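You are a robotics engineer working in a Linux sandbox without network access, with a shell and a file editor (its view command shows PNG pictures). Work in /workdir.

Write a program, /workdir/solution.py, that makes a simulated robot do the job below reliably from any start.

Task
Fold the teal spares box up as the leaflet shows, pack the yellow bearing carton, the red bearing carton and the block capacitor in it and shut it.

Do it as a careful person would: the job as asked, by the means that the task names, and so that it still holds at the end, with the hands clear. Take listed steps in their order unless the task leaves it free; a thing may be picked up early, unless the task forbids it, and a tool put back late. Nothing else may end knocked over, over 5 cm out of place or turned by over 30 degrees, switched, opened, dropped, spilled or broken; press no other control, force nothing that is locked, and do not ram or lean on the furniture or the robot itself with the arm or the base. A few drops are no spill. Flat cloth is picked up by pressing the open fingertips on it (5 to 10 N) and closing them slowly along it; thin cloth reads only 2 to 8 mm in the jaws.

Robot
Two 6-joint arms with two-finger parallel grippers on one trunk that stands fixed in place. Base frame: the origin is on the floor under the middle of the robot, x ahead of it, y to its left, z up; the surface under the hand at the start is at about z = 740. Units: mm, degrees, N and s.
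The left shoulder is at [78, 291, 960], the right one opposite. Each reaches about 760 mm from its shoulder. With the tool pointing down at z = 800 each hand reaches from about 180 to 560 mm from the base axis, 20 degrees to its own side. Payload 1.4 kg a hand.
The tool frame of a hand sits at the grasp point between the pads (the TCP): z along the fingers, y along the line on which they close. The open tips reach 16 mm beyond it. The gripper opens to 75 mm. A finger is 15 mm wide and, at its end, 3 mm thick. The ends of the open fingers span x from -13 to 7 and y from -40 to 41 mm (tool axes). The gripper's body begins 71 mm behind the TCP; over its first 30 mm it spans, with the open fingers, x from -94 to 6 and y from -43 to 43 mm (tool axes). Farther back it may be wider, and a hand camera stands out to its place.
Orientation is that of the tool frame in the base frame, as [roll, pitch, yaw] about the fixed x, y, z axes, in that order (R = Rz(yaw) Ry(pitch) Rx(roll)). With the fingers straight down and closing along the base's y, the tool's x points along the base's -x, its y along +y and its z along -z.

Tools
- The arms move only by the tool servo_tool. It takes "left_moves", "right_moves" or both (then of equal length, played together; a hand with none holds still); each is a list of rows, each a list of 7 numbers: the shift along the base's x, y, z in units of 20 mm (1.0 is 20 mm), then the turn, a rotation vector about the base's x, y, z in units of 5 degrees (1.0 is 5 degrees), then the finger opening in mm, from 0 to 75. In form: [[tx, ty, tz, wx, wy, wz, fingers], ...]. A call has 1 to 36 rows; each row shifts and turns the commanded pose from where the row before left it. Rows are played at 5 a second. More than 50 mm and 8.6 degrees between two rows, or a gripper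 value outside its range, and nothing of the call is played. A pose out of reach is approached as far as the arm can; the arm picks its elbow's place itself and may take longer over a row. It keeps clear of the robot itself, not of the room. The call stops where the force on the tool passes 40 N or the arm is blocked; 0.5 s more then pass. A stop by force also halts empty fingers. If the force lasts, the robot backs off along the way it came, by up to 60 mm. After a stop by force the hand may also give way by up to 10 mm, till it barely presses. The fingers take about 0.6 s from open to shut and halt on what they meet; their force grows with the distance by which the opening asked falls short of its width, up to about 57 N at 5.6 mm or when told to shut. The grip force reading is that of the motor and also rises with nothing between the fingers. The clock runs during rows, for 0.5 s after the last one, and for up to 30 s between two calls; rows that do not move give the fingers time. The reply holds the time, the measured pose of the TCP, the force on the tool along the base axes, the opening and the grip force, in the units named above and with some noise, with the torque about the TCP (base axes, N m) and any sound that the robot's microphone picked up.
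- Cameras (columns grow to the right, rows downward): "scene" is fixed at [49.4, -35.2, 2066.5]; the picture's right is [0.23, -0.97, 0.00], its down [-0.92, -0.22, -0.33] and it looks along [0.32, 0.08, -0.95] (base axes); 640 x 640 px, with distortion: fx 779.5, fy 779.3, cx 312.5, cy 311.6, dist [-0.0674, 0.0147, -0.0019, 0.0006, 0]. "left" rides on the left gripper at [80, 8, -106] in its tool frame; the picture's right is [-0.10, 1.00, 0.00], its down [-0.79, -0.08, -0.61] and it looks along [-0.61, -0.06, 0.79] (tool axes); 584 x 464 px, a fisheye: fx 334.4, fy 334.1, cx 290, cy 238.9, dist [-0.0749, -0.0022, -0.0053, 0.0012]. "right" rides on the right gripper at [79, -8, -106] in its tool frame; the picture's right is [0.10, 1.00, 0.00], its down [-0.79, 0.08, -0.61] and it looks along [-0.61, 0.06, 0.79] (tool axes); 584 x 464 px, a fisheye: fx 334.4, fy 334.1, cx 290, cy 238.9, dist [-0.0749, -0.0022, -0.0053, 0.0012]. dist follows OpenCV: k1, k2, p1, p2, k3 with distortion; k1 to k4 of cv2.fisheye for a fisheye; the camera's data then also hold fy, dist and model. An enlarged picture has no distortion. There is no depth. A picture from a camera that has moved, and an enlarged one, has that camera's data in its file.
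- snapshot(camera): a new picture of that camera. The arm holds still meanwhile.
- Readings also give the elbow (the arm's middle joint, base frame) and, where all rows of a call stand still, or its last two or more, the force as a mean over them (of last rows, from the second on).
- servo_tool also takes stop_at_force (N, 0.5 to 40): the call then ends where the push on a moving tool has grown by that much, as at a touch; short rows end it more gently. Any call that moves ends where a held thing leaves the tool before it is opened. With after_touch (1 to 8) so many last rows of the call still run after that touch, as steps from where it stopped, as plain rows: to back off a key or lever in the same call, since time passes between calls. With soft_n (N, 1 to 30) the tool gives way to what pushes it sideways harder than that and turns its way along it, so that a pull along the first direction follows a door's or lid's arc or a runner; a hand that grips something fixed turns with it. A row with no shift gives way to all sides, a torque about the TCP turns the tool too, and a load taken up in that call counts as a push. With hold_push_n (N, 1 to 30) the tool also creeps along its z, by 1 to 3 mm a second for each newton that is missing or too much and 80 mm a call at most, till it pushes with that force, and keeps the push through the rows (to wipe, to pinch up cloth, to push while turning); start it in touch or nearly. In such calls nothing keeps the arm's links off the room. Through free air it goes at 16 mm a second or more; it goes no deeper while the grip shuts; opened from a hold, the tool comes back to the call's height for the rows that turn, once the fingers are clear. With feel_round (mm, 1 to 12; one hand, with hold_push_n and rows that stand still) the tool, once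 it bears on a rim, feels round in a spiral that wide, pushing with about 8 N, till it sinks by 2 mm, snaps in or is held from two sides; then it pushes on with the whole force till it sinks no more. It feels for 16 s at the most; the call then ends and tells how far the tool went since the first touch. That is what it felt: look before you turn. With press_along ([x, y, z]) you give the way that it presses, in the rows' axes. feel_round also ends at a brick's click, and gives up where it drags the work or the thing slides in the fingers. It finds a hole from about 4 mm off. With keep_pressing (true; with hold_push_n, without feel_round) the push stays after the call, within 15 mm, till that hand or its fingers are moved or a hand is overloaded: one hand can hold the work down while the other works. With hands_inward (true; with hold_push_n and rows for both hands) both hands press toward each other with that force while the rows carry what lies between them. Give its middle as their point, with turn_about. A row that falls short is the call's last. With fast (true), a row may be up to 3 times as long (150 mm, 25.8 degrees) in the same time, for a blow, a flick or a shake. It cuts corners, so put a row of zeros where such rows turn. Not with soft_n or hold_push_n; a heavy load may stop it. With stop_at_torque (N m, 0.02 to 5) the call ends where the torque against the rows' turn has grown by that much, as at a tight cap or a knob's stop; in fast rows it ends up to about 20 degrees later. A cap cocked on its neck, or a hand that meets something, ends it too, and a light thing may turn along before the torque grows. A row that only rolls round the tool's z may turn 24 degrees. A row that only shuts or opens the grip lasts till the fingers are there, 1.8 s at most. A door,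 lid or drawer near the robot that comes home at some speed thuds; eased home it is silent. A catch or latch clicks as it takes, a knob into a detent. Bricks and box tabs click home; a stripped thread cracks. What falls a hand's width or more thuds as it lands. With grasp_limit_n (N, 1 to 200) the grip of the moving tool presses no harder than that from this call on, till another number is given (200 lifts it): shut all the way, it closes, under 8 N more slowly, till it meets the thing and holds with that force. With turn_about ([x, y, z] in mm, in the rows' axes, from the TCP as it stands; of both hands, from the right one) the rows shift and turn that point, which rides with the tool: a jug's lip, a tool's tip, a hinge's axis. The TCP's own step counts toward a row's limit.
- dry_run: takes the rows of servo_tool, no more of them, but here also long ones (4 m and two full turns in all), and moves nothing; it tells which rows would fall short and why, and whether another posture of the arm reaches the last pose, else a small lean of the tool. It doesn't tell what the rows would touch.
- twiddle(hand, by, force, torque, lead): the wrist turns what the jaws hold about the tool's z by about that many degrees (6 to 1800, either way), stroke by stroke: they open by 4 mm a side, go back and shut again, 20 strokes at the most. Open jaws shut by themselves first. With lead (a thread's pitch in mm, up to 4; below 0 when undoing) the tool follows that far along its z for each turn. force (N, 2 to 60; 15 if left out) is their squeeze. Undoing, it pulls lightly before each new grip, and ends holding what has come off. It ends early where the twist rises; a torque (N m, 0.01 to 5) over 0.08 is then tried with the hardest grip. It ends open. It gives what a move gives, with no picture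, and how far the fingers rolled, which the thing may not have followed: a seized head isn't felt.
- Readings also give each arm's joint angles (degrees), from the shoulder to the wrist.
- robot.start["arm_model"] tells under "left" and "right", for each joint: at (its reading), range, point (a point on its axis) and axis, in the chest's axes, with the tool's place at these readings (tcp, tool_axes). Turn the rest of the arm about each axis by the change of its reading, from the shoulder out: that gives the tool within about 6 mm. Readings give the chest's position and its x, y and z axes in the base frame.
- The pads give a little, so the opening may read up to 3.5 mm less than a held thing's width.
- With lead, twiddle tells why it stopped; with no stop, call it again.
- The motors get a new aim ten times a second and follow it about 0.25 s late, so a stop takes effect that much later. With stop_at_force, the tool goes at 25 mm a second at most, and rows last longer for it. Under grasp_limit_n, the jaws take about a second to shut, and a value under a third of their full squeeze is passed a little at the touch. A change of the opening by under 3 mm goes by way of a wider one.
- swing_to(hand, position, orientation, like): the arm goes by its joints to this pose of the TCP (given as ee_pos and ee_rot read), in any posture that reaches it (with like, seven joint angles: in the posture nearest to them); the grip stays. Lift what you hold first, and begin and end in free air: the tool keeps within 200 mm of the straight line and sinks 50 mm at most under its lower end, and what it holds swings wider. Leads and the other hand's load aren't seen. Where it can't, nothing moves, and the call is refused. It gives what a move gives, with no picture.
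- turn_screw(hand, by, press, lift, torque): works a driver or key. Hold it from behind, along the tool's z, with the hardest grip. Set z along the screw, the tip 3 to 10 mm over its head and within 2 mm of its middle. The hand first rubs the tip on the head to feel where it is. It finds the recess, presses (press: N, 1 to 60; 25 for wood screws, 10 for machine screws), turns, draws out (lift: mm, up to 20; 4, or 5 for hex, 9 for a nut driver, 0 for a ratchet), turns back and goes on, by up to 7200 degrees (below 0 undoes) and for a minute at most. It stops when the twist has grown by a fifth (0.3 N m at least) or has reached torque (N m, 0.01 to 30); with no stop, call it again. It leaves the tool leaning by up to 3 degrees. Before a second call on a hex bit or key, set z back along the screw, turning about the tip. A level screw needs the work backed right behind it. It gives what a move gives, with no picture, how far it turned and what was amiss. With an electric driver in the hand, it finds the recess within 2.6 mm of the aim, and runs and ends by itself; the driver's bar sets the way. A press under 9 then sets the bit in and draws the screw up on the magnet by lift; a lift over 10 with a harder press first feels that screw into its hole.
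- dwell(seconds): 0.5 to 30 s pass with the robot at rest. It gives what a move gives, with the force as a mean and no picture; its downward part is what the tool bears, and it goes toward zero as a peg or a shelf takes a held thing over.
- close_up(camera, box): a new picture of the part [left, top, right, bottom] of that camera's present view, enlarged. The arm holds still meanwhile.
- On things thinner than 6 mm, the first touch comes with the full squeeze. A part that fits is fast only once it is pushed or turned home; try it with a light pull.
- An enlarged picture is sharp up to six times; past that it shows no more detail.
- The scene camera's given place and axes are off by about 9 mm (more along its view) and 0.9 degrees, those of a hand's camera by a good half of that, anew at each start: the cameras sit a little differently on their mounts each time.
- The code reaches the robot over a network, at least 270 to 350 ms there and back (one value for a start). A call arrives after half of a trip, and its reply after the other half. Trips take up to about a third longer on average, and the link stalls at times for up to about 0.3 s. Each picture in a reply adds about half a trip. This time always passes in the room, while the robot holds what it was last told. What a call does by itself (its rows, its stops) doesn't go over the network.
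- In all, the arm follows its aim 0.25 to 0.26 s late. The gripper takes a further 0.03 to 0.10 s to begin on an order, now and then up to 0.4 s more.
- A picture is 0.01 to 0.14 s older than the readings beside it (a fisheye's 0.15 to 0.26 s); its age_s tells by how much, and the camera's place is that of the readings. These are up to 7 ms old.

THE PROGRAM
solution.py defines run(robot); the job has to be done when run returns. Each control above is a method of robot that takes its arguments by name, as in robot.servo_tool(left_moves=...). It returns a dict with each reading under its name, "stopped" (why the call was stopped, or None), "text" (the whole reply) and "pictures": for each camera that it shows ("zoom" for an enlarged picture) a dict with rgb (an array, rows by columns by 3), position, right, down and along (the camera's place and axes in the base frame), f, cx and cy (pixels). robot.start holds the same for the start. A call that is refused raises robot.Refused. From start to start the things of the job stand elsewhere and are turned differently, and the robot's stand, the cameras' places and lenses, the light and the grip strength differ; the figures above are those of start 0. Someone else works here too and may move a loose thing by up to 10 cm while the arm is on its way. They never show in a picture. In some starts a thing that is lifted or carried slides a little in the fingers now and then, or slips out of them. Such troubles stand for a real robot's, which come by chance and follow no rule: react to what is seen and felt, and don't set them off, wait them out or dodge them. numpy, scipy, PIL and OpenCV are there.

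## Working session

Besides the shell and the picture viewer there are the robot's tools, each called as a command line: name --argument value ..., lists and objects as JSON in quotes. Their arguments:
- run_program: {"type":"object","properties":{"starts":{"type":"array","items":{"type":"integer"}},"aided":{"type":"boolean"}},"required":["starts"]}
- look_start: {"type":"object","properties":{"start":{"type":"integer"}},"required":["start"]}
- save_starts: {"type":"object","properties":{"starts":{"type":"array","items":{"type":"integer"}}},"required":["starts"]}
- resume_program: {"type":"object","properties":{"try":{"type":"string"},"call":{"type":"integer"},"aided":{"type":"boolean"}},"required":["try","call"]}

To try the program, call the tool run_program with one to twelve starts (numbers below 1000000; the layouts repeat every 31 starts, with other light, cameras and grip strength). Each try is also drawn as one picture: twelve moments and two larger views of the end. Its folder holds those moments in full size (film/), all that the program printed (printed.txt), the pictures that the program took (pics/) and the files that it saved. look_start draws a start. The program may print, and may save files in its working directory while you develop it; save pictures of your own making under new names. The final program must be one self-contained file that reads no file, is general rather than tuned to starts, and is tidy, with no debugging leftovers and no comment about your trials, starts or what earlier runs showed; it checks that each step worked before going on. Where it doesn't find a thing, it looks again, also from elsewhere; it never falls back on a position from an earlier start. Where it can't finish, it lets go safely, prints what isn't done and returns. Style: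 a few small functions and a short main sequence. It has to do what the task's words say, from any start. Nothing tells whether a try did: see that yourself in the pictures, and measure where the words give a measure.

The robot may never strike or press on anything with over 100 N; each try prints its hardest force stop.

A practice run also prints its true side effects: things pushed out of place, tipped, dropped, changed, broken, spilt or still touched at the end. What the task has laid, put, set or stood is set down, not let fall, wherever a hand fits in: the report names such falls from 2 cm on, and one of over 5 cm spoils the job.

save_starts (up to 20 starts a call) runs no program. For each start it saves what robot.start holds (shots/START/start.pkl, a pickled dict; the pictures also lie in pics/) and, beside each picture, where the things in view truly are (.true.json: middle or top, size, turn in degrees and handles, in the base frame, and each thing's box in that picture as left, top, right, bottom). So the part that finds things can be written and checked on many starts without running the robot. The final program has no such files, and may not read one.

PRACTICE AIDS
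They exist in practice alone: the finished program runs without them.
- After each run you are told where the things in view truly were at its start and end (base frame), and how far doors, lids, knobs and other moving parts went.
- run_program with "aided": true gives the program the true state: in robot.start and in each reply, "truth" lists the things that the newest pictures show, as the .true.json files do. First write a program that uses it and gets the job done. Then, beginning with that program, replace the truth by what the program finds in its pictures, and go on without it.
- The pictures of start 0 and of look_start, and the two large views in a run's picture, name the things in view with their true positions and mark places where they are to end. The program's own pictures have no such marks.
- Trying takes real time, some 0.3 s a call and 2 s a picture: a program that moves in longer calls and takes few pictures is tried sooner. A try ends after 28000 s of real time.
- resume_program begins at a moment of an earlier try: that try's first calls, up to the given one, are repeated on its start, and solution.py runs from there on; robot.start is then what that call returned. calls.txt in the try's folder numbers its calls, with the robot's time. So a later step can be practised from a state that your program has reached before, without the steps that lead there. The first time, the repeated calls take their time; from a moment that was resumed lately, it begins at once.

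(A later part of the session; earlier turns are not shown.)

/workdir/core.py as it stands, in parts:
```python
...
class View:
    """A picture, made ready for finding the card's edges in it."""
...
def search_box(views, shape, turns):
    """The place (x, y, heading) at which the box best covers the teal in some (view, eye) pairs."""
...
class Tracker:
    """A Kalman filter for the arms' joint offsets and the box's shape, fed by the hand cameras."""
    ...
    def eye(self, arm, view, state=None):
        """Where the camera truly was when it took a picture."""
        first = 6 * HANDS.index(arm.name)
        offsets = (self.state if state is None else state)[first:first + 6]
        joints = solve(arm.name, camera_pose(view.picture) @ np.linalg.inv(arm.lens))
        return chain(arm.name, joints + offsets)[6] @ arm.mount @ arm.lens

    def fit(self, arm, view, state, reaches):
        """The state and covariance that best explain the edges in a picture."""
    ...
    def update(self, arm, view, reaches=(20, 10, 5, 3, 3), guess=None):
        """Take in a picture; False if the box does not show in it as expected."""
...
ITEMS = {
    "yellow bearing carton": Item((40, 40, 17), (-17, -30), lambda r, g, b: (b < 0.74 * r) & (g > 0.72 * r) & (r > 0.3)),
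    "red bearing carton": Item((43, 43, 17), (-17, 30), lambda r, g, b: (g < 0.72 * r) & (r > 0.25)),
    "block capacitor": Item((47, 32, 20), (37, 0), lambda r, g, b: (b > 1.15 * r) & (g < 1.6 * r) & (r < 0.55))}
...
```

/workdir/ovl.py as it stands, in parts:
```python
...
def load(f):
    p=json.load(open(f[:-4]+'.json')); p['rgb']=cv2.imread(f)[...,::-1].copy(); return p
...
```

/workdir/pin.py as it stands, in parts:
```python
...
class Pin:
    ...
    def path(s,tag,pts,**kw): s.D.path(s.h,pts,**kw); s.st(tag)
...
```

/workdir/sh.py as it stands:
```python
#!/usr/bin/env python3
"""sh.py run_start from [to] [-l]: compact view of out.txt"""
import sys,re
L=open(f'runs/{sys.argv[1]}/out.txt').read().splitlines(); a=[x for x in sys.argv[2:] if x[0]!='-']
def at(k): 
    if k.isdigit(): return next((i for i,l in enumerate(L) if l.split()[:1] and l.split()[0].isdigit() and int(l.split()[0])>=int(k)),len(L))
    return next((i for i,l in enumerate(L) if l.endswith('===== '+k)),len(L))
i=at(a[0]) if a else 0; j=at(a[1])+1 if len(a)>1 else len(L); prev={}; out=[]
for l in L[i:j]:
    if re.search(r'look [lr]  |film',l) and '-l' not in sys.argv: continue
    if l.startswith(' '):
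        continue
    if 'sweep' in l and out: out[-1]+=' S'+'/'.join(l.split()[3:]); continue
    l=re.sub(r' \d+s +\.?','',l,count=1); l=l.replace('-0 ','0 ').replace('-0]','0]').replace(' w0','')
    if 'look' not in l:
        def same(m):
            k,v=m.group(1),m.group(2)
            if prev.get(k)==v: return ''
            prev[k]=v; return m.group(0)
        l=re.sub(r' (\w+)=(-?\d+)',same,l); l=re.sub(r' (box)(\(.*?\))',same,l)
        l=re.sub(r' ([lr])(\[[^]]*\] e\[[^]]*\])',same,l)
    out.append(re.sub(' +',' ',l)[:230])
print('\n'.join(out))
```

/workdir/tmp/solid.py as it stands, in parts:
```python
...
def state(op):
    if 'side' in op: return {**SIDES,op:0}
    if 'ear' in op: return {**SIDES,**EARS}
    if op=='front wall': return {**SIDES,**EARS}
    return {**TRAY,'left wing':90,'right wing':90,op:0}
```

```bash
cd /workdir && ./sh.py 038_start53 0 -l | cut -c1-230; ls runs/038_start53/pics | grep zoom.png
```

```text
349 r[276 1 71] e[1 1 -1] w44 l[-67 -1 77] e[1 -1 0] w40 box(355,86,0,-84,t0) wt=80 iw=99 fw=90 lf=65 lfe=90 ls=89 rs=89 rlw=97 llw=95 lbe=88 
350look l lost 76 38 [360.2 83.6 -83.1] off [2.1 0.8 -1.2 3.0 -0.7 1.1] fw=86 wt=90 iw=90 flap=62 ls=87 lfe=90 lbe=87 lw=94 rs=88 rfe=90 rbe=85 rw=97
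350look l 135 3 [351.5 97.7 -82.9] off [2.1 0.7 -1.2 2.9 -0.7 1.1] fw=89 wt=91 iw=90 flap=62 ls=88 lfe=80 lbe=89 lw=94 rs=91 rfe=90 rbe=87 rw=97
351 l[-67 -1 28] e[1 -1 1] w40 rbe=88 
352 l[-68 -1 26] e[0 -1 0] w8 F[0 0 -4] box(354,85,1,-84,t0) iw=100 
353look r 240 9 [352.7 94.7 -82.7] off [2.4 -0.8 0.3 -1.8 2.5 5.2] fw=88 wt=91 iw=90 flap=64 ls=87 lfe=79 lbe=89 lw=95 rs=90 rfe=90 rbe=88 rw=96
354 r[257 0 16] e[0 0 -1] w44 l[-70 -2 27] e[1 -1 0] w8 F[0 0 -4] 
355 r[256 0 16] e[0 0 -2] w2 l[-70 -1 27] e[1 -1 0] w9 F[0 0 -4] box(355,84,1,-84,t0) lf=72 
356 r[208 -1 132] e[2 -1 1] w2 F[0 0 2] w9 F[0 0 -4] box(355,84,2,-85,t2) lf=70 wt=81 lid=12 
357 r[248 0 65] e[1 0 1] w2 w9 F[0 0 -4] box(355,84,1,-84,t1) lf=72 wt=80 lid=2 
358 r[250 0 110] e[1 0 0] w44 w9 F[0 0 -4] box(355,84,1,-84,t0) lf=65 
359 r[235 -1 34] e[2 -1 -1] w70 w9 F[0 0 -4] 
360 r[200 0 63] e[-3 0 2] w70 F[-4 0 0] l[-69 -2 27] e[2 -1 0] w9 F[2 0 -4] box(356,85,0,-84,t0) lid=4 bw=17  S10/11/1.0
361 r[185 -1 95] e[-4 -1 2] w70 F[-3 0 0] l[-70 -1 27] e[1 -1 0] w9 F[1 0 -4] lid=9 bw=25  S21/22/0.9
362 r[166 -1 122] e[-3 -1 1] w70 F[-2 0 0] w9 F[1 0 -4] box(356,85,1,-84,t0) lid=12 bw=32  S32/33/0.9
363 r[143 -1 146] e[-1 -1 0] w70 F[-1 0 1] w9 F[1 0 -4] box(356,85,1,-84,t1)  S43/43/0.8
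364 r[118 -1 165] e[0 -1 2] w70 F[-1 0 1] w9 F[1 0 -4] box(356,85,2,-84,t1) lid=11  S53/53/0.8
365 r[88 -1 176] e[-1 -1 1] w70 F[-1 0 0] w9 F[1 0 -4] box(356,85,1,-84,t0)  S63/63/0.8
366 r[58 -1 183] e[0 -1 0] w70 F[-1 0 0] w9 F[1 0 -4]  S73/73/0.8
367 r[33 -2 184] e[0 -2 -1] w70 F[-1 0 0] w9 F[1 0 -4] lid=10 bw=86  S81/81/0.8
368 r[-4 -2 170] e[0 -2 -2] w70 F[-1 0 -1] l[-70 -1 27] e[1 0 0] w9 F[1 0 -4] lid=24 bw=90 
369 l[-181 -2 65] e[0 -2 0] box(355,87,0,-85,t0) iw=99 rbe=90 
370 r[-65 0 113] e[-2 0 3] w70 F[0 0 -2] box(355,99,0,-86,t0) lid=68 llw=94 
371film
372 r[13 -3 73] e[-4 -3 -2] F[0 0 -3] box(354,98,0,-86,t0) lid=77 bw=86 rlw=96 rbe=89 lbe=89 
372===== crease
373 r[52 -3 67] e[-6 -3 -1] w72 F[-1 0 -3] box(354,100,0,-86,t0) bw=85 lid=75 
373opened
374 r[49 -4 55] e[0 -4 -3] w62 F[-1 0 -3] lid=73 lf=64 
375film
376 l[-78 -1 102] e[1 -1 0] rfe=90 
377look l 120 18 [350.7 101.3 -82.7] off [1.5 0.3 -0.6 2.5 -0.1 0.6] fw=87 wt=91 iw=90 bw=88 lid=73 flap=64 ls=86 lfe=82 lbe=89 lw=94 rs=92 rfe=90 rbe=86 rw=96
378 l[-70 -2 90] e[3 -2 1] r[52 -6 54] e[3 -6 -4] w62 F[-1 0 -3] bw=87 
378steer [-2.6 1.8 -0.6] [-2.6 6.4 4.0]
379 l[-72 1 89] e[3 -1 0] r[49 -4 53] e[3 -11 -9] w62 F[-1 0 -3] bw=90 rbe=90 lid=72 lbe=90 
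379steer [-0.1 -0.9 0.7] [0.1 4.5 5.5]
380 l[-73 1 89] e[1 0 0] r[51 0 57] e[5 -11 -11] w62 F[-1 0 -3] lid=70 
380steer [1.3 -0.7 0.2] [-2.4 0.4 1.5]
381 l[-68 1 86] e[2 0 1] F[1 0 -1] r[47 4 61] e[3 -7 -9] w62 F[-2 0 -3] lf=66 bw=85 lid=75 lbe=89 rbe=89 
381steer [-0.8 -0.6 -1.3] [2.1 -4.0 -2.4]
382 l[-69 1 84] e[2 1 1] F[1 0 -1] r[49 0 56] e[3 -7 -11] w62 F[-2 0 -3] lf=68 
382steer [-0.2 -0.7 0.4] [-0.2 -0.4 1.9]
383 l[-69 0 84] e[3 1 0] F[1 0 -1] r[50 -2 56] e[4 -9 -12] w62 F[-2 0 -3] lid=76 
383steer [-0.4 -0.0 0.7] [-0.6 2.1 1.7]
384 l[-63 -1 80] e[4 0 -1] F[3 0 -2] r[42 -1 63] e[-3 -10 -8] w62 F[-4 0 -3] box(354,96,0,-86,t0) lf=75 bw=86 
384steer [-1.3 0.9 0.6] [7.0 0.9 -4.6]
385 l[-64 -1 80] e[5 -1 -1] F[3 0 -2] r[44 1 62] e[-8 -9 -4] w62 F[-4 0 -3] 
385steer [-0.9 1.2 0.6] [4.6 -0.8 -3.8]
386 l[-64 0 82] e[5 -1 0] F[3 0 -2] r[48 2 60] e[-9 -7 -2] w62 F[-4 0 -3] box(354,95,0,-86,t0) lf=74 bw=85 lid=75 
386steer [-0.1 -0.2 -1.7] [1.5 -1.5 -1.5]
387 l[-58 2 81] e[8 1 4] F[5 0 -2] r[46 -1 60] e[-13 -8 -1] w62 F[-6 0 -3] box(355,93,0,-86,t0) lf=86 
387steer [-2.5 -1.5 -3.2] [3.4 0.7 -1.5]
388 l[-58 1 75] e[9 1 1] F[5 0 -2] r[47 0 59] e[-15 -8 0] w62 F[-6 0 -3] lf=89 bw=86 lid=77 
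388steer [-1.9 -0.7 3.0] [1.7 0.2 -1.0]
389 l[-60 1 78] e[10 2 1] F[5 0 -2] r[48 0 59] e[-16 -9 1] w62 F[-6 0 -3] lf=86 bw=85 lid=76 
389steer [-0.8 -0.8 -0.5] [1.1 0.3 -0.6]
390 l[-60 1 70] e[13 2 14] F[5 0 -1] r[46 0 59] e[-16 -8 6] w62 F[-6 0 -3] box(355,92,0,-86,t0) lf=85 lid=77 bw=86 
390high 13.1
391 l[-53 1 82] e[15 2 5] F[6 0 -2] r[48 0 61] e[-15 -8 3] w62 F[-8 0 -3] lf=98 lid=72 bw=85 
391steer [-5.5 -0.9 -4.8] [0.9 -0.5 -2.6]
392 l[-57 0 76] e[16 2 5] F[6 0 -2] r[48 0 60] e[-16 -8 4] w62 F[-8 0 -3] lf=95 
392steer [-0.7 0.5 0.7] [1.0 -0.2 -1.5]
393 l[-58 -1 77] e[16 1 4] F[6 0 -2] r[48 1 60] e[-17 -7 6] w62 F[-8 0 -3] lf=94 
393steer [-0.0 0.9 0.6] [0.9 -0.5 -1.4]
394 l[-61 -1 57] e[16 1 6] F[6 0 -1] r[44 1 57] e[-20 -7 7] w62 F[-7 0 -3] lf=96 lid=78 bw=88 
394high 1.0
395film
396 l[-60 2 58] e[4 2 1] r[44 0 54] e[-4 0 0] w62 F[-1 0 -3] lf=92 bw=86 lid=83 
397 l[-44 0 88] e[0 0 2] 
398 l[-41 -1 70] e[1 -1 1] r[44 0 53] e[-3 0 2] w62 F[0 0 -2] bw=87 lid=86 
399 l[-43 -2 58] e[0 -2 -3] F[0 0 -2] r[44 0 49] e[-3 0 1] w62 F[0 0 -2] lf=88 lid=91 
400 l[-43 -2 51] e[0 -2 -2] F[0 0 -3] r[45 1 49] e[-3 1 2] w62 F[0 0 -2] lf=86 bw=88 lid=94 rbe=90 lbe=90 
401 l[-44 -1 47] e[0 -1 -4] F[0 0 -7] r[46 1 48] e[-3 1 1] w62 F[0 0 -2] lf=85 lid=95 rs=90 
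402film
403 r[45 -2 106] e[-1 -3 0] w62 ls=90 
404 l[-43 -2 112] e[0 -1 1] lf=84 
405film
406 l[-42 -2 122] e[1 0 1] 
408 l[-40 -2 131] e[2 0 0] 
409film
409===== tuck
430_zoom.png
434_zoom.png
455_zoom.png
462_zoom.png
465_zoom.png
470_zoom.png
```

```bash
cd /workdir && ./ovl.py 038_start53 430_zoom 434_zoom 455_zoom 462_zoom 465_zoom 470_zoom
```

```text
(no output)
```

View /workdir/tmp/a.png

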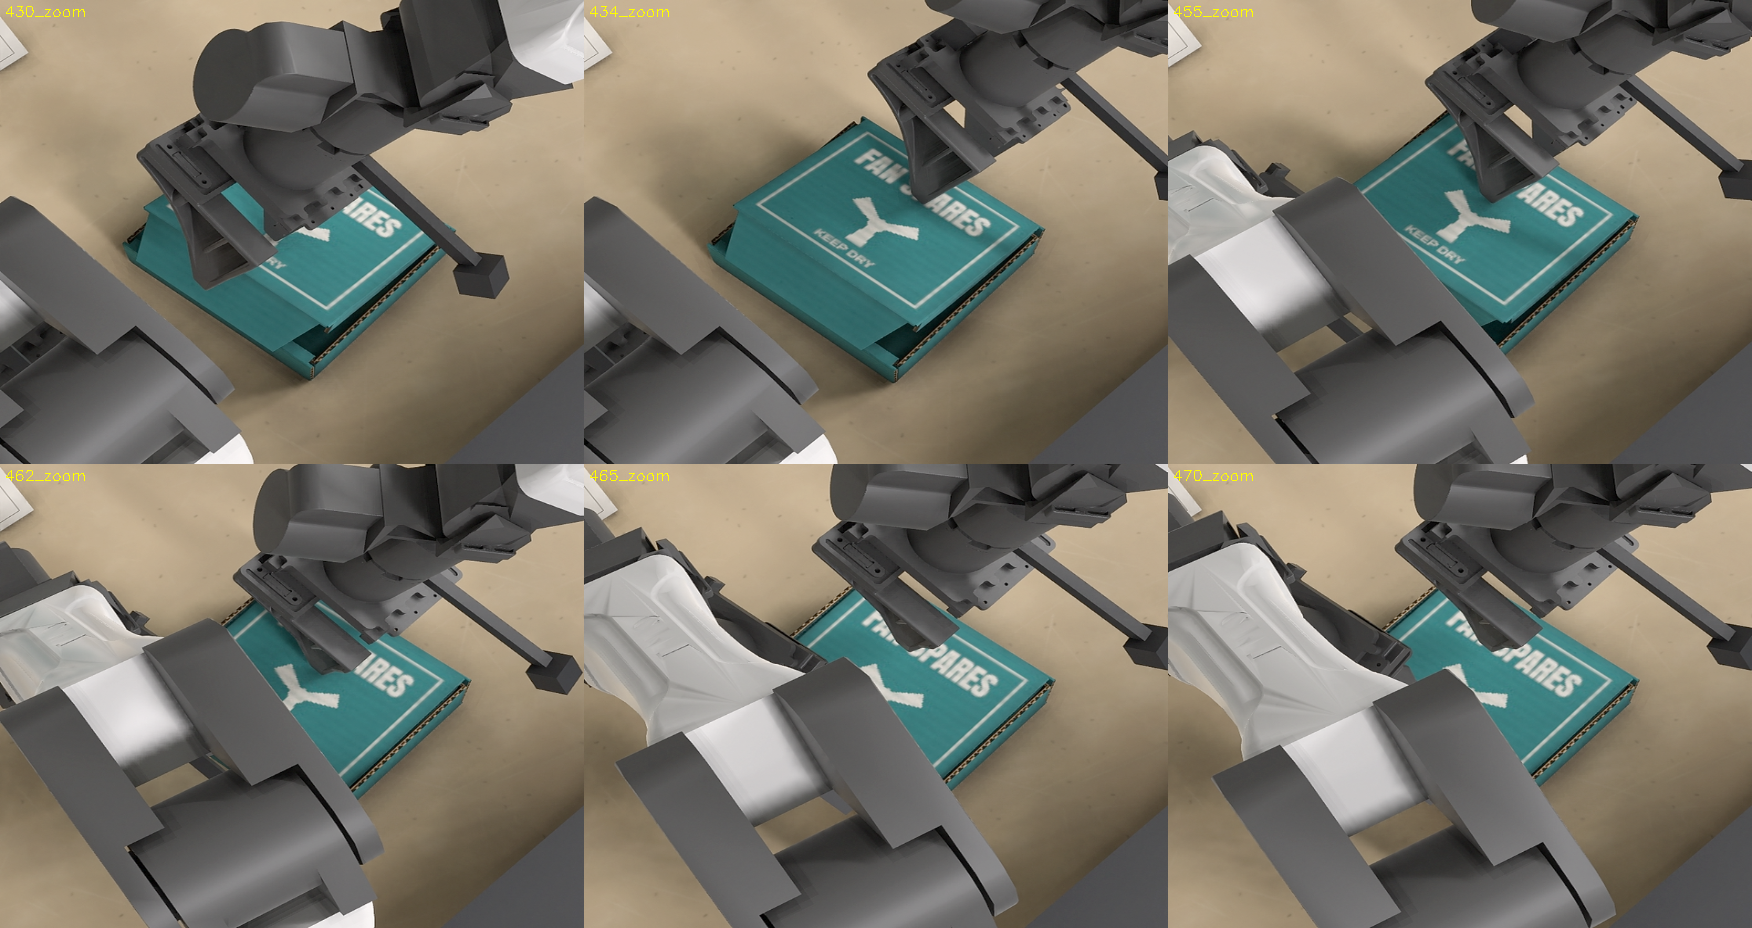

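```bash
cd /workdir; ./sh.py 032_start53 0 flap -l | cut -c1-200; ls runs | tail -25; ./sh.py 033_start53 0 flap | cut -c1-200 | head -30
```

```text
281 r[265 1 60] e[1 1 -1] w67 l[-207 -5 146] e[0 -2 1] w75 box(356,76,1,-84,t0) rlw=97 llw=95 wt=80 fw=90 iw=99 rfe=90 lfe=90 rbe=88 
282look r 170 7 [358.6 84.8 -82.7] off [2.1 -0.7 0.1 -2.0 2.6 5.3] fw=86 wt=90 iw=90 flap=-2 ls=88 lfe=90 lbe=89 lw=93 rs=88 rfe=90 rbe=87 rw=96
283 r[265 -1 11] e[1 -1 0] w67 
284 r[265 0 5] e[0 0 3] w67 F[0 0 -18] 
284felt [-0.1 -0.4 2.7] [0.1 0.0 0.3]
285 r[264 0 5] e[0 0 1] w67 F[0 0 -23] 
286 r[262 0 5] e[0 0 1] w61 F[-1 0 -23] box(356,75,1,-84,t0) 
287 r[258 -2 16] e[-1 -2 1] w57 F[-6 0 -25] box(356,76,1,-84,t0) lf=33 lbe=88 
288 r[259 -2 59] e[-2 -2 -1] w75 box(356,77,1,-84,t0) lf=12 
289 r[305 -2 63] e[1 -2 1] l[141 0 65] e[1 0 0] rs=89 ls=89 
290look l 98 32 [360.6 83.8 -82.8] off [2.2 0.8 -1.2 3.0 -0.7 1.1] fw=86 wt=90 iw=90 flap=9 ls=88 lfe=90 lbe=87 lw=94 rs=88 rfe=90 rbe=85 rw=97
291 l[140 -2 9] e[0 -2 -2] 
292 l[142 -2 5] e[2 -2 2] F[0 0 -20] box(356,77,0,-84,t0) 
293look r 149 2 [360.2 83.6 -83.1] off [1.9 -0.7 0.0 -1.8 2.6 5.3] fw=86 wt=90 iw=90 flap=10 ls=87 lfe=90 lbe=87 lw=94 rs=88 rfe=90 rbe=85 rw=97
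294 r[305 -2 10] e[1 -2 1] l[142 -1 5] e[2 -3 2] F[0 0 -20] box(356,77,1,-84,t0) 
295 r[304 -1 2] e[0 -1 2] F[0 0 -2] l[142 -1 5] e[3 -3 2] F[0 0 -20] 
296 r[289 -2 16] e[-6 -2 7] F[-15 0 0] l[144 -2 5] e[4 -3 3] F[8 0 -20] lf=32 
297 r[255 -2 34] e[-37 -2 18] F[-17 0 -1] F[8 0 -20] lf=96  S11/65/1.0
297TROUBLE a finger slipped off a panel
298film
299 l[144 -3 84] e[0 0 -1] w16 r[251 -4 84] e[-4 -2 -1] w16 box(354,90,1,-84,t0) lf=65 
299===== flap
024_start22
024_start53
024_start82
025_start113
025_start144
025_start82
026_start20
026_start51
026_start53
027_start22
027_start53
027_start82
028_start22
028_start53
028_start82
029_start53
030_start53
031_start53
032_start53
033_start53
034_start53
035_start53
036_start53
037_start53
038_start53
281 r[266 0 60] e[2 0 -1] w67 l[-207 -5 147] e[0 -2 2] w75 box(356,76,1,-84,t0) rlw=97 llw=95 wt=80 fw=90 iw=99 rfe=90 rbe=88 lbe=88 
283 r[265 -1 11] e[1 -1 0] w67 lfe=90 
284 r[265 0 5] e[1 0 3] w67 F[0 0 -18] 
284felt [-0.0 -0.9 3.0] [-0.2 -0.1 0.6]
285 r[266 0 5] e[1 0 0] w67 F[0 0 -23] 
286 r[263 0 5] e[0 0 0] w61 F[-1 0 -23] box(356,75,1,-84,t0) 
287 r[259 -2 17] e[-1 -2 1] w57 F[-6 0 -25] lf=34 
288 r[259 -3 59] e[-1 -3 -1] w74 box(356,76,1,-84,t0) lf=12 
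289 r[304 -2 62] e[0 -2 0] l[140 -1 64] e[0 -1 0] rs=89 ls=89 
291 l[140 -1 10] e[0 -1 -2] 
292 l[140 -3 4] e[0 -3 1] F[0 0 -20] 
294 r[304 -2 10] e[0 -2 1] l[141 -2 5] e[1 -3 2] F[0 0 -20] 
295 r[304 -2 2] e[0 -2 2] F[0 0 -2] l[141 -1 5] e[1 -3 2] F[0 0 -20] 
296 r[289 -2 15] e[-5 -2 6] F[-15 0 0] l[143 -2 5] e[3 -4 2] F[8 0 -20] lf=31 
297 r[257 -3 32] e[-34 -3 16] F[-17 0 -1] l[143 -2 5] e[3 -3 2] F[8 0 -20] lf=90  S11/63/1.0
298 r[236 1 35] e[-12 1 4] F[-4 0 -1] l[142 -2 5] e[3 -3 2] F[2 0 -20] lf=122  S74/86/0.8
299 r[225 1 23] e[-8 1 0] F[-3 0 -3] l[142 -3 5] e[3 -4 2] F[2 0 -20] lf=149  S97/103/0.8
300 r[220 1 11] e[-6 1 -1] F[-2 0 -4] l[141 -1 5] e[2 -3 2] F[1 0 -20] lf=171  S114/117/0.8
301 r[220 1 10] F[-1 0 -7] l[141 -1 5] F[1 0 -20] lf=172 
302 r[220 1 10] F[-1 0 -7] l[141 -1 5] F[1 0 -20] 
303 r[220 1 10] e[-4 1 2] F[-1 0 -7] l[141 -1 5] e[2 -2 2] F[1 0 -20] 
304 r[275 0 71] e[-3 0 1] l[141 -1 4] e[2 -2 2] F[0 0 -20] lf=104 
305 l[142 -2 64] e[0 -1 -1] box(357,75,1,-84,t0) 
307===== flap
```

```bash
cd /workdir && ./sh.py 031_start53 0 | cut -c1-170 | head -330
```

```text
170 l[-182 -1 64] e[0 -1 0] r[39 0 66] e[-1 0 1] box(364,31,1,-83,t0) rbe=88 iw=14 lbe=88 rs=87 ls=88 rfe=90 lfe=91 
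172 r[38 -1 11] e[-2 -1 -1] 
173 r[41 -2 5] e[1 -2 3] F[0 0 -22] box(364,31,0,-83,t0) 
175 l[-184 0 11] e[-1 0 -1] r[34 -1 7] e[2 0 4] F[0 0 -22] 
176 l[-183 0 2] e[0 0 0] F[0 0 -2] F[0 0 -22] 
177 l[-178 -2 2] e[-3 -2 0] F[4 0 -1] F[-2 0 -22] 
178 l[-170 -2 25] e[-2 -2 3] F[4 0 1] r[35 -2 6] e[2 -1 4] F[-2 0 -22] iw=28 wt=7 fw=3  S12/13/1.0
179 l[-159 -1 43] e[1 -1 2] F[4 0 1] F[-2 0 -22] iw=33 wt=11 fw=12  S25/26/0.9
180 l[-144 -2 61] e[2 -2 3] F[3 0 1] r[34 -2 6] e[2 -1 4] F[-1 0 -22] iw=34 wt=12 fw=25  S38/40/0.9
181 l[-133 -1 74] e[0 -1 4] w13 F[2 0 2] r[35 -2 6] e[2 -1 3] F[-1 0 -22] iw=31 wt=11 fw=42  S52/54/0.8
182 l[-113 -1 82] e[4 -1 7] w28 F[2 0 1] F[-1 0 -22] iw=28 wt=9 fw=63  S66/69/0.8
183 l[-93 -1 78] e[5 -1 5] w45 F[2 0 0] r[34 -2 6] e[2 -1 3] F[-1 0 -22] iw=27 wt=8 fw=83  S81/84/0.8
184 l[-78 0 73] e[9 0 5] w45 F[4 0 -2] r[34 -2 7] e[2 -1 4] F[-2 0 -22] iw=31 wt=12 fw=91  S18/32/1.0
185 l[-68 0 62] e[6 0 -1] w45 F[4 0 -6] r[34 -1 7] e[2 0 4] F[-2 0 -22] wt=29 iw=38  S50/62/0.8
186 l[-63 0 48] e[-2 0 -5] w46 F[1 0 -7] F[0 0 -22] wt=52 iw=39 rfe=92  S80/86/0.8
187 l[-62 -1 38] e[-7 -1 -4] w42 F[-2 0 -5] F[1 0 -22] wt=73 iw=40 fw=90 rfe=93 rs=88  S104/120/0.8
188 l[-68 -1 32] e[-8 -1 3] w36 F[-4 0 -3] r[34 -1 7] e[1 0 4] F[2 0 -22] wt=88 iw=47 fw=87 lfe=89 rfe=89 rs=89 ls=89  S138/149/0.8
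189 l[-72 -1 25] e[-5 -1 0] w30 F[-3 0 -5] r[34 -1 7] e[2 0 4] F[2 0 -22] iw=60 wt=97 fw=89 lfe=90 rfe=90 rs=90 ls=90 
190 l[-76 -2 27] e[-6 -2 4] w13 F[0 0 -4] r[35 -2 6] e[2 -1 4] F[0 0 -22] box(365,31,0,-83,t0) wt=68 iw=112 fw=90 
191 l[-77 -2 27] e[-5 -2 3] w17 F[0 0 -7] r[35 -2 6] e[2 -1 3] F[0 0 -22] wt=80 iw=100 heard: click, click
192 l[-71 3 77] e[-1 3 0] w40 F[0 0 -22] iw=99 
193 r[33 -3 64] e[-2 -1 -1] box(365,32,1,-83,t0) 
195===== front
196 r[319 -82 189] e[-2 2 -1] w75 l[-254 -1 144] e[0 0 -1] w75 
197spot block capacitor right 86.1 [259.1 -202.2 138.0] [249 -208 750 131 0]
197move block capacitor right 0 107.0 [300.0 -330.0 743.5]
198 r[243 -166 64] e[0 -2 -1] w75 w75 
199spot block capacitor right 92.7 [258.6 -200.7 132.0] [249 -208 750 131 0]
200 r[222 -142 29] e[0 -1 0] w75 
201 r[221 -143 2] e[-1 -2 -2] w75 
202 r[221 -145 1] e[-1 -3 -2] w46 
203 r[354 -118 83] e[-2 0 -2] w46 
204 r[355 -120 20] e[-1 -2 0] w46 
205 r[355 -120 1] e[-1 -1 -2] w46 F[0 0 -3] 
206 r[354 -118 64] e[-2 0 -1] w59 
207 r[345 -148 64] e[-3 -1 -1] w75 l[-254 -2 144] e[0 0 -1] w75 
208spot block capacitor right 84.5 [301.2 -331.2 78.0] [288 -333 750 82 0]
208===== park
208drag left side left 90 0 45.0
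209 l[1 75 76] e[1 -1 1] w50 r[316 -83 144] e[-4 0 -1] w75 
211 l[1 76 27] e[1 -1 1] w50 
212 l[1 76 25] e[1 0 -1] w2 box(365,32,1,-84,t0) 
213 l[-46 75 25] e[1 0 -1] w2 box(357,77,1,-83,t0) 
214 l[0 78 74] e[0 2 -1] w40 
215===== W
216 r[201 82 60] e[1 -1 -1] w67 l[-206 0 147] e[-1 2 2] w75 
218 r[200 83 8] e[0 -1 -2] w67 
219 r[201 83 5] e[1 0 3] w67 F[0 0 -18] 
219felt [0.3 -0.6 3.2] [0.1 0.1 0.2]
220 r[200 84 5] e[0 0 0] w67 F[0 0 -23] 
221 r[199 82 5] e[-2 1 1] w62 F[0 -1 -23] box(358,77,1,-83,t0) 
222 r[199 78 14] e[-2 -1 -1] w57 F[0 -6 -25] box(357,77,1,-84,t0) llw=32 
223 r[199 80 59] e[-1 0 0] w75 box(356,78,1,-84,t0) llw=11 
224 r[200 121 65] e[0 -2 0] l[200 -29 65] e[0 1 0] 
226 l[200 -29 11] e[0 1 0] 
227 l[202 -31 4] e[2 -1 1] F[0 0 -20] 
229 r[199 121 11] e[-1 -2 -1] l[201 -29 4] e[2 -1 2] F[0 0 -20] 
230 r[199 120 7] e[-1 -3 4] F[0 0 -2] F[0 0 -20] 
231 r[198 113 18] e[-2 0 6] F[0 -14 0] l[200 -27 4] e[1 0 1] F[0 7 -20] llw=27 
232 r[198 111 21] e[-2 1 2] F[0 -15 -1] l[201 -28 4] e[1 0 1] F[0 8 -20] llw=32  S11/13/1.0
233 r[198 108 25] e[-2 3 -1] F[0 -10 -1] l[201 -28 4] e[2 0 2] F[0 5 -20] llw=40  S24/20/0.9
234 r[198 104 30] e[-2 2 1] F[0 -9 -1] l[201 -28 4] e[2 -1 2] F[0 4 -20] llw=49  S31/29/1.0
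235 r[198 100 33] e[-2 4 0] F[0 -7 -1] l[201 -28 4] e[2 0 2] F[0 4 -20] llw=55  S40/35/1.0
236 r[199 96 36] e[-1 3 0] F[0 -7 -1] F[0 4 -20] llw=62  S46/42/1.2
237 r[199 86 39] e[-1 -2 2] F[0 -7 -1] l[201 -27 4] e[2 0 2] F[0 3 -20] llw=79  S53/54/1.2
238 r[198 67 36] e[-2 -7 1] F[0 -6 -1] l[201 -28 4] e[2 0 2] F[0 3 -20] llw=106  S65/74/1.2
239 r[198 59 32] e[-2 0 1] F[0 -4 -2] l[201 -28 4] e[2 -1 1] F[0 2 -20] llw=123  S85/85/0.9
240 r[199 52 26] e[-1 -1 0] F[0 -3 -3] l[202 -28 4] e[2 -1 2] F[0 2 -20] llw=143  S96/97/0.8
241 r[199 49 21] e[-1 2 2] F[0 -2 -3] l[201 -29 4] e[2 -1 2] F[0 1 -20] llw=153  S108/105/0.8
242 r[199 46 13] e[-1 1 0] F[0 -2 -4] l[202 -29 4] e[2 -2 2] F[0 1 -20] llw=170  S116/116/0.9
243 r[200 46 12] e[0 2 -1] F[0 -2 -7] l[201 -29 4] e[2 -1 2] F[0 1 -20] llw=172 
244 r[198 97 73] e[-2 0 0] l[201 -29 4] e[2 -2 2] F[0 0 -20] llw=95 
245 l[201 -28 63] e[-1 1 -2] 
247===== left_wing
248 l[-207 -5 145] e[1 0 0] w75 
249 r[199 -85 59] e[-1 -2 -3] w67 
251 r[199 -85 10] e[-1 -2 -1] w67 
252 r[199 -84 4] e[-1 -1 2] w67 F[0 0 -18] 
252felt [-0.9 0.6 1.9] [0.1 -0.1 0.5]
253 r[201 -86 3] e[2 -2 0] w67 F[0 0 -23] 
254 r[202 -82 4] e[2 -1 0] w59 F[0 1 -23] box(355,77,1,-85,t0) 
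255 r[201 -81 15] e[2 -2 1] w57 F[0 6 -25] rlw=31 
256 r[201 -83 59] e[1 -3 -1] w75 box(355,77,1,-84,t0) rlw=10 
257 r[200 -124 63] e[0 -1 -2] l[199 11 65] e[-1 1 1] 
259 l[200 9 8] e[0 -1 -4] 
260 l[203 11 5] e[3 1 2] F[0 0 -20] 
262 r[200 -123 11] e[0 0 -1] l[204 10 5] e[3 0 2] F[0 0 -20] 
263 r[200 -124 5] e[0 -1 2] F[0 0 -2] F[0 0 -20] 
264 r[200 -114 15] e[0 0 3] F[0 14 0] l[204 9 5] e[3 -1 2] F[0 -7 -20] box(356,77,1,-84,t0) rlw=26 
265 r[201 -110 22] e[1 0 3] F[0 15 -1] F[0 -8 -20] rlw=36  S11/15/1.0
266 r[201 -102 30] e[1 2 3] F[0 9 -1] F[0 -4 -20] rlw=52  S26/31/0.8
267 r[201 -97 34] e[1 -2 0] F[0 5 -1] F[0 -3 -20] rlw=59  S42/40/0.8
268 r[201 -92 36] e[1 -2 0] F[0 5 -1] l[203 9 5] e[2 -1 2] F[0 -2 -20] rlw=68  S51/48/0.8
269 r[201 -83 39] e[1 -2 3] F[0 4 -1] l[204 9 5] e[3 -1 2] F[0 -2 -20] rlw=82  S59/57/0.9
270 r[200 -69 39] e[0 3 4] F[0 4 -1] F[0 -2 -20] rlw=102  S68/72/0.9
271 r[200 -61 33] e[0 0 2] F[0 4 -2] F[0 -2 -20] rlw=119  S83/82/0.8
272 r[200 -54 29] e[0 0 2] F[0 3 -3] F[0 -2 -20] rlw=134  S93/92/0.8
273 r[200 -52 23] e[0 -3 1] F[0 3 -3] l[204 9 5] e[3 0 2] F[0 -1 -20] rlw=146  S103/100/0.8
274 r[200 -49 17] e[0 -3 0] F[0 2 -4] l[204 10 5] e[3 0 2] F[0 -1 -20] rlw=161  S111/109/0.9
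275 r[200 -47 13] e[0 -3 0] F[0 1 -4] F[0 -1 -20] rlw=172  S117/116/0.9
276 r[200 -47 13] e[0 -2 -1] F[0 2 -7] F[0 -1 -20] 
277 r[199 -98 74] e[-1 -1 0] F[0 0 -20] rlw=97 
278 l[207 8 67] e[3 -2 2] 
280===== right_wing
281 r[266 0 60] e[1 0 -1] w67 l[-207 -5 145] e[0 -2 0] w75 
283 r[264 -1 11] e[0 -1 0] w67 
284 r[264 -1 5] e[0 -1 3] w67 F[0 0 -18] 
284felt [-0.7 -0.1 2.7] [0.0 -0.0 0.5]
285 r[264 -1 5] e[0 0 0] w67 F[0 0 -23] 
286 r[262 -1 5] e[0 0 0] w60 F[-1 0 -23] box(356,76,1,-84,t0) 
287 r[258 -2 17] e[-1 -2 1] w57 F[-6 0 -25] lf=34 
288 r[259 -1 60] e[-1 -1 0] w75 box(355,77,1,-84,t0) lf=12 
289 r[305 -2 63] e[1 -2 1] l[140 -1 65] e[0 -1 0] 
290look l lost 90 64 [358.2 84.9 -83.0] off [2.2 1.0 -1.4 3.0 -0.7 1.1] fw=86 wt=90 iw=90 flap=-2 ls=88 lfe=90 lbe=89 lw=94 rs=88 rfe=90 rbe=87 rw=96
290look l lost again 87 62 [358.2 84.9 -83.0] off [2.2 1.0 -1.4 3.0 -0.7 1.1] fw=86 wt=90 iw=90 flap=-2 ls=88 lfe=90 lbe=89 lw=94 rs=88 rfe=90 rbe=87 rw=96
290TROUBLE the box does not show as expected
292 l[141 -1 86] e[1 0 1] w16 r[305 -2 86] e[0 0 1] w16 
292===== flap
293 l[-207 -2 192] e[0 1 2] w75 r[369 -74 144] e[1 0 -1] w75 
294spot yellow bearing carton left 93.2 [329.6 339.7 27.0] [335 324 748 118 0]
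294move yellow bearing carton left 10 58.3 [326.4 98.1 747.3]
295 l[-284 -10 63] e[1 -2 1] w75 w75 
296spot yellow bearing carton left 95.8 [329.8 338.6 30.0] [335 324 748 118 0]
297 l[-253 1 31] e[2 -1 1] w75 
298 l[-254 1 6] e[1 -2 1] w75 
299 l[-254 0 5] e[1 -2 1] w39 
300 l[-16 -31 83] e[1 -1 -2] w39 
301 l[-17 -34 22] e[0 -4 -1] w39 
302 l[-17 -32 8] e[0 -2 1] w39 F[0 0 -3] box(355,77,0,-84,t0) 
303 l[-16 -30 70] e[1 0 1] w52 
304 l[-47 -30 65] e[-1 0 1] w75 r[370 -74 144] e[1 -1 -1] w75 
305spot yellow bearing carton left 0 [0.0 0.0 0.0] [322 90 751 95 0]
306 l[-205 -2 193] e[2 1 3] w75 w75 
307spot yellow bearing carton left 74.3 [322.1 99.8 9.0] [322 90 751 95 0]
307packed True
307===== yellow
308 w75 w75 
309spot red bearing carton left 0 [0.0 0.0 0.0] [542 443 748 139 0]
310 l[-205 4 191] e[1 -3 1] w75 w75 left hand out of reach, approached as far as the arm can: row 5 (row 5: joint 4 at its end (1 is at the shoulder); short by 4.0 mm and
310TROUBLE the left hand could not get where it should
312 l[-205 0 191] e[0 -4 0] w75 r[370 -76 143] e[0 -1 -1] w75 
```

```bash
cd /workdir && nproc && cat > tmp/o4.py <<'E'
import sys,pickle,time; sys.path.insert(0,'/workdir')
from spy import *
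from ovl import load
L=pickle.load(open('runs/032_start53/log.pkl','rb'))[0]
n,c,sc=pickle.load(open('runs/032_start53/ck_flap.pkl','rb')); b=c.box; b.shape=b.state[12:]
l=L[1]; b.state[:]=l['state']; b.cover=l['cover']
import glob; print(sorted(glob.glob('runs/032_start53/pics/*.png'))[:8])
pic=load(sorted(glob.glob('runs/032_start53/pics/*left.png'))[1])
t=time.process_time(); v=View(pic); print(time.process_time()-t)
t=time.process_time(); b.fit(c.arms['left'],v,b.state,(20,10,5,3,3)); print(time.process_time()-t)
t=time.process_time(); search_box([(v,b.eye(c.arms['left'],v))],b.shape,np.arange(-60,61,3)); print(time.process_time()-t)
E
python3 tmp/o4.py; ls runs/032_start53/pics/*.png | head; cat tmp/or2.py | head -40
```

```text
2
['runs/032_start53/pics/330_right.png', 'runs/032_start53/pics/332_right.png', 'runs/032_start53/pics/340_left.png', 'runs/032_start53/pics/343_right.png', 'runs/032_start53/pics/349_zoom.png', 'runs/032_start53/pics/352_left.png', 'runs/032_start53/pics/354_left.png', 'runs/032_start53/pics/364_left.png']
0.04007310899999994
0.576292357
0.16745364499999993
runs/032_start53/pics/330_right.png
runs/032_start53/pics/332_right.png
runs/032_start53/pics/340_left.png
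runs/032_start53/pics/343_right.png
runs/032_start53/pics/349_zoom.png
runs/032_start53/pics/352_left.png
runs/032_start53/pics/354_left.png
runs/032_start53/pics/364_left.png
runs/032_start53/pics/366_left.png
runs/032_start53/pics/368_left.png
import sys,pickle; sys.path.insert(0,'/workdir')
from core import *
S=2.9
X,Y=np.meshgrid(np.arange(900,20,-S),np.arange(600,-640,-S),indexing='ij'); P=np.stack([X,Y,0*X+740],-1)
ims=[]
for i in eval(sys.argv[1]):
    pic=pickle.load(open(f'/workdir/shots/{i}/start.pkl','rb'))['pictures']['scene']
    px=project(pic,camera_pose(pic),P).astype('f4'); im=cv2.remap(pic['rgb'][...,::-1].copy(),px[...,0],px[...,1],cv2.INTER_LINEAR)
    ov=im.copy()
    for x in range(100,900,100): cv2.line(ov,(0,int((900-x)/S)),(999,int((900-x)/S)),(0,255,255) if x==500 else (255,255,255),1)
    for y in range(-600,600,100): cv2.line(ov,(int((600-y)/S),0),(int((600-y)/S),999),(0,255,255) if y==0 else (255,255,255),1)
    im=cv2.addWeighted(im,.7,ov,.3,0); cv2.putText(im,str(i),(4,20),0,.7,(0,0,255),2); ims.append(im)
c=int(sys.argv[2]); ims+=[0*ims[0]]*(-len(ims)%c)
cv2.imwrite('/workdir/tmp/a.png',np.vstack([np.hstack(ims[k:k+c]) for k in range(0,len(ims),c)]))
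```

```bash
cd /workdir && cat > tmp/lay.py <<'E'
import sys,pickle,json,glob; sys.path.insert(0,'/workdir')
from core import *
def layout(i):
    T={}
    for f in glob.glob(f'/workdir/shots/{i}/**/*.true.json',recursive=True):
        d=json.load(open(f)); d=d if isinstance(d,list) else d.get('things',d.get('truth'))
        for t in d: T[t['name']+str(t.get('size',[''])[0] if 'carton' in t['name'] else '')]=t
    bp=pickle.load(open('/workdir/tmp/boxposes.pkl','rb'))[i]
    items={n:next((np.r_[t['centre'][:2],t['yaw']] for t in T.values() if t.get('size',[0])[0]==it.size[0]),None) for n,it in ITEMS.items()}
    return np.r_[np.array(bp[0])[:2],bp[1]],items,T.get('box leaflet')
if __name__=='__main__':
    np.set_printoptions(precision=0,suppress=True,linewidth=200)
    for i in range(31):
        b,it,l=layout(i); print(i,b,*it.values(),l and (l['centre'],l['yaw'],l['size']))
E
python3 tmp/lay.py
```

```text
0 [426. -35.  20.] [ 488.  198. -161.] [477. 281. 140.] [ 535. -254.  168.] None
1 [337. -52. -94.] [315. 234. -95.] [486. 214. -85.] [ 556. -289. -105.] None
2 [373. -83. -75.] [ 370.  264. -143.] [503. 168. -81.] [595. -90.  53.] None
3 [ 350. -139.   52.] [588. 133.  49.] [298. 204.  45.] [ 705. -292.  -10.] None
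4 [298.  12.   1.] [424. 192. 143.] [545. 183.  20.] [ 391. -162.  -67.] None
5 [311.  77. -27.] [379. 251.  69.] [510. 153. -88.] [ 515. -318.  -54.] None
6 [363. -48. -18.] [486. 194. -75.] [450. 261. -13.] [ 470. -304.   48.] None
7 [367. 101.  14.] [366. 276. 158.] [508. 351.  60.] [ 449. -144.  140.] None
8 [ 490. -126.  100.] [505. 255.  77.] [604. 102.  28.] [ 397. -317.  -80.] None
9 [306. -44. -84.] [220. 192. -89.] [538. 162.  14.] [ 430. -473.   19.] None
10 [461.  64. -64.] [610. 295. -73.] [ 472.  277. -136.] [ 399. -334. -139.] None
11 [301. -67.   3.] [217. 287. -35.] [518. 201.  47.] [ 539. -318.   -1.] None
12 [463.  41. -30.] [507. 311. 147.] [501. 194. -38.] [284. -86. -68.] None
13 [425. -50. -10.] [ 650.  260. -152.] [ 395.  227. -174.] [ 459. -247.  -63.] None
14 [ 415. -161.  -47.] [527. 192. -44.] [427. 266.  34.] [ 395. -395. -140.] None
15 [ 472. -115.  -19.] [400. 142.  14.] [489.  52.  81.] [ 240. -287. -129.] None
16 [327. -21. -12.] [244. 212.  69.] [434. 222.  39.] [ 376. -274.   95.] None
17 [ 419. -137.  -21.] [489. 119.  22.] [559. 155. -96.] [ 615. -359. -142.] None
18 [ 343.  -24. -104.] [475. 174. -21.] [595. 101.  10.] [ 723. -255.   32.] None
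19 [427. -17.  54.] [ 607.  349. -123.] [432. 289.  74.] [ 571. -164.   87.] None
20 [ 403.  -59. -131.] [ 419.  452. -101.] [552. 269. 132.] [ 418. -336.  151.] None
21 [295.  31.  12.] [273. 284.  56.] [ 428.  211. -165.] [ 531. -145. -129.] None
22 [484.   2. -67.] [335. 324. 118.] [542. 443. -41.] [ 280. -210.  137.] None
23 [ 467. -171.    5.] [ 292.   84. -123.] [ 400.   79. -147.] [ 462. -390.    5.] None
24 [338.  85.  -8.] [390. 416.  99.] [352. 239.  27.] [ 492. -229.  -54.] None
25 [415.  31. -20.] [606. 188. 129.] [ 510.  224. -103.] [ 733. -196.   12.] None
26 [324. -62.   2.] [445. 252. 147.] [433. 146.  50.] [ 558. -224.   92.] None
27 [ 382. -102.  -98.] [483. 325.  52.] [498. 165. -72.] [ 584. -357.  -26.] None
28 [ 424. -132.   74.] [466. 344. 117.] [370. 194. 135.] [ 573. -312.  177.] None
29 [498. -47. -52.] [275.  -6. -45.] [483. 138. 117.] [ 421. -384. -158.] None
30 [319. -86. -13.] [ 411.  148. -113.] [548. 320.  16.] [ 657. -267.   81.] None
```

```bash
cd /workdir
./ovl.py 032_start53 290:340_left 293:343_right; cp tmp/a.png tmp/b.png; ./ovl.py 038_start53 377:436_left 470_zoom;  python3 -c "
import cv2,numpy as np
cv2.imwrite('tmp/a.png',np.vstack([cv2.imread('tmp/b.png'),cv2.imread('tmp/a.png')]))"
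```

```text
(no output)
```

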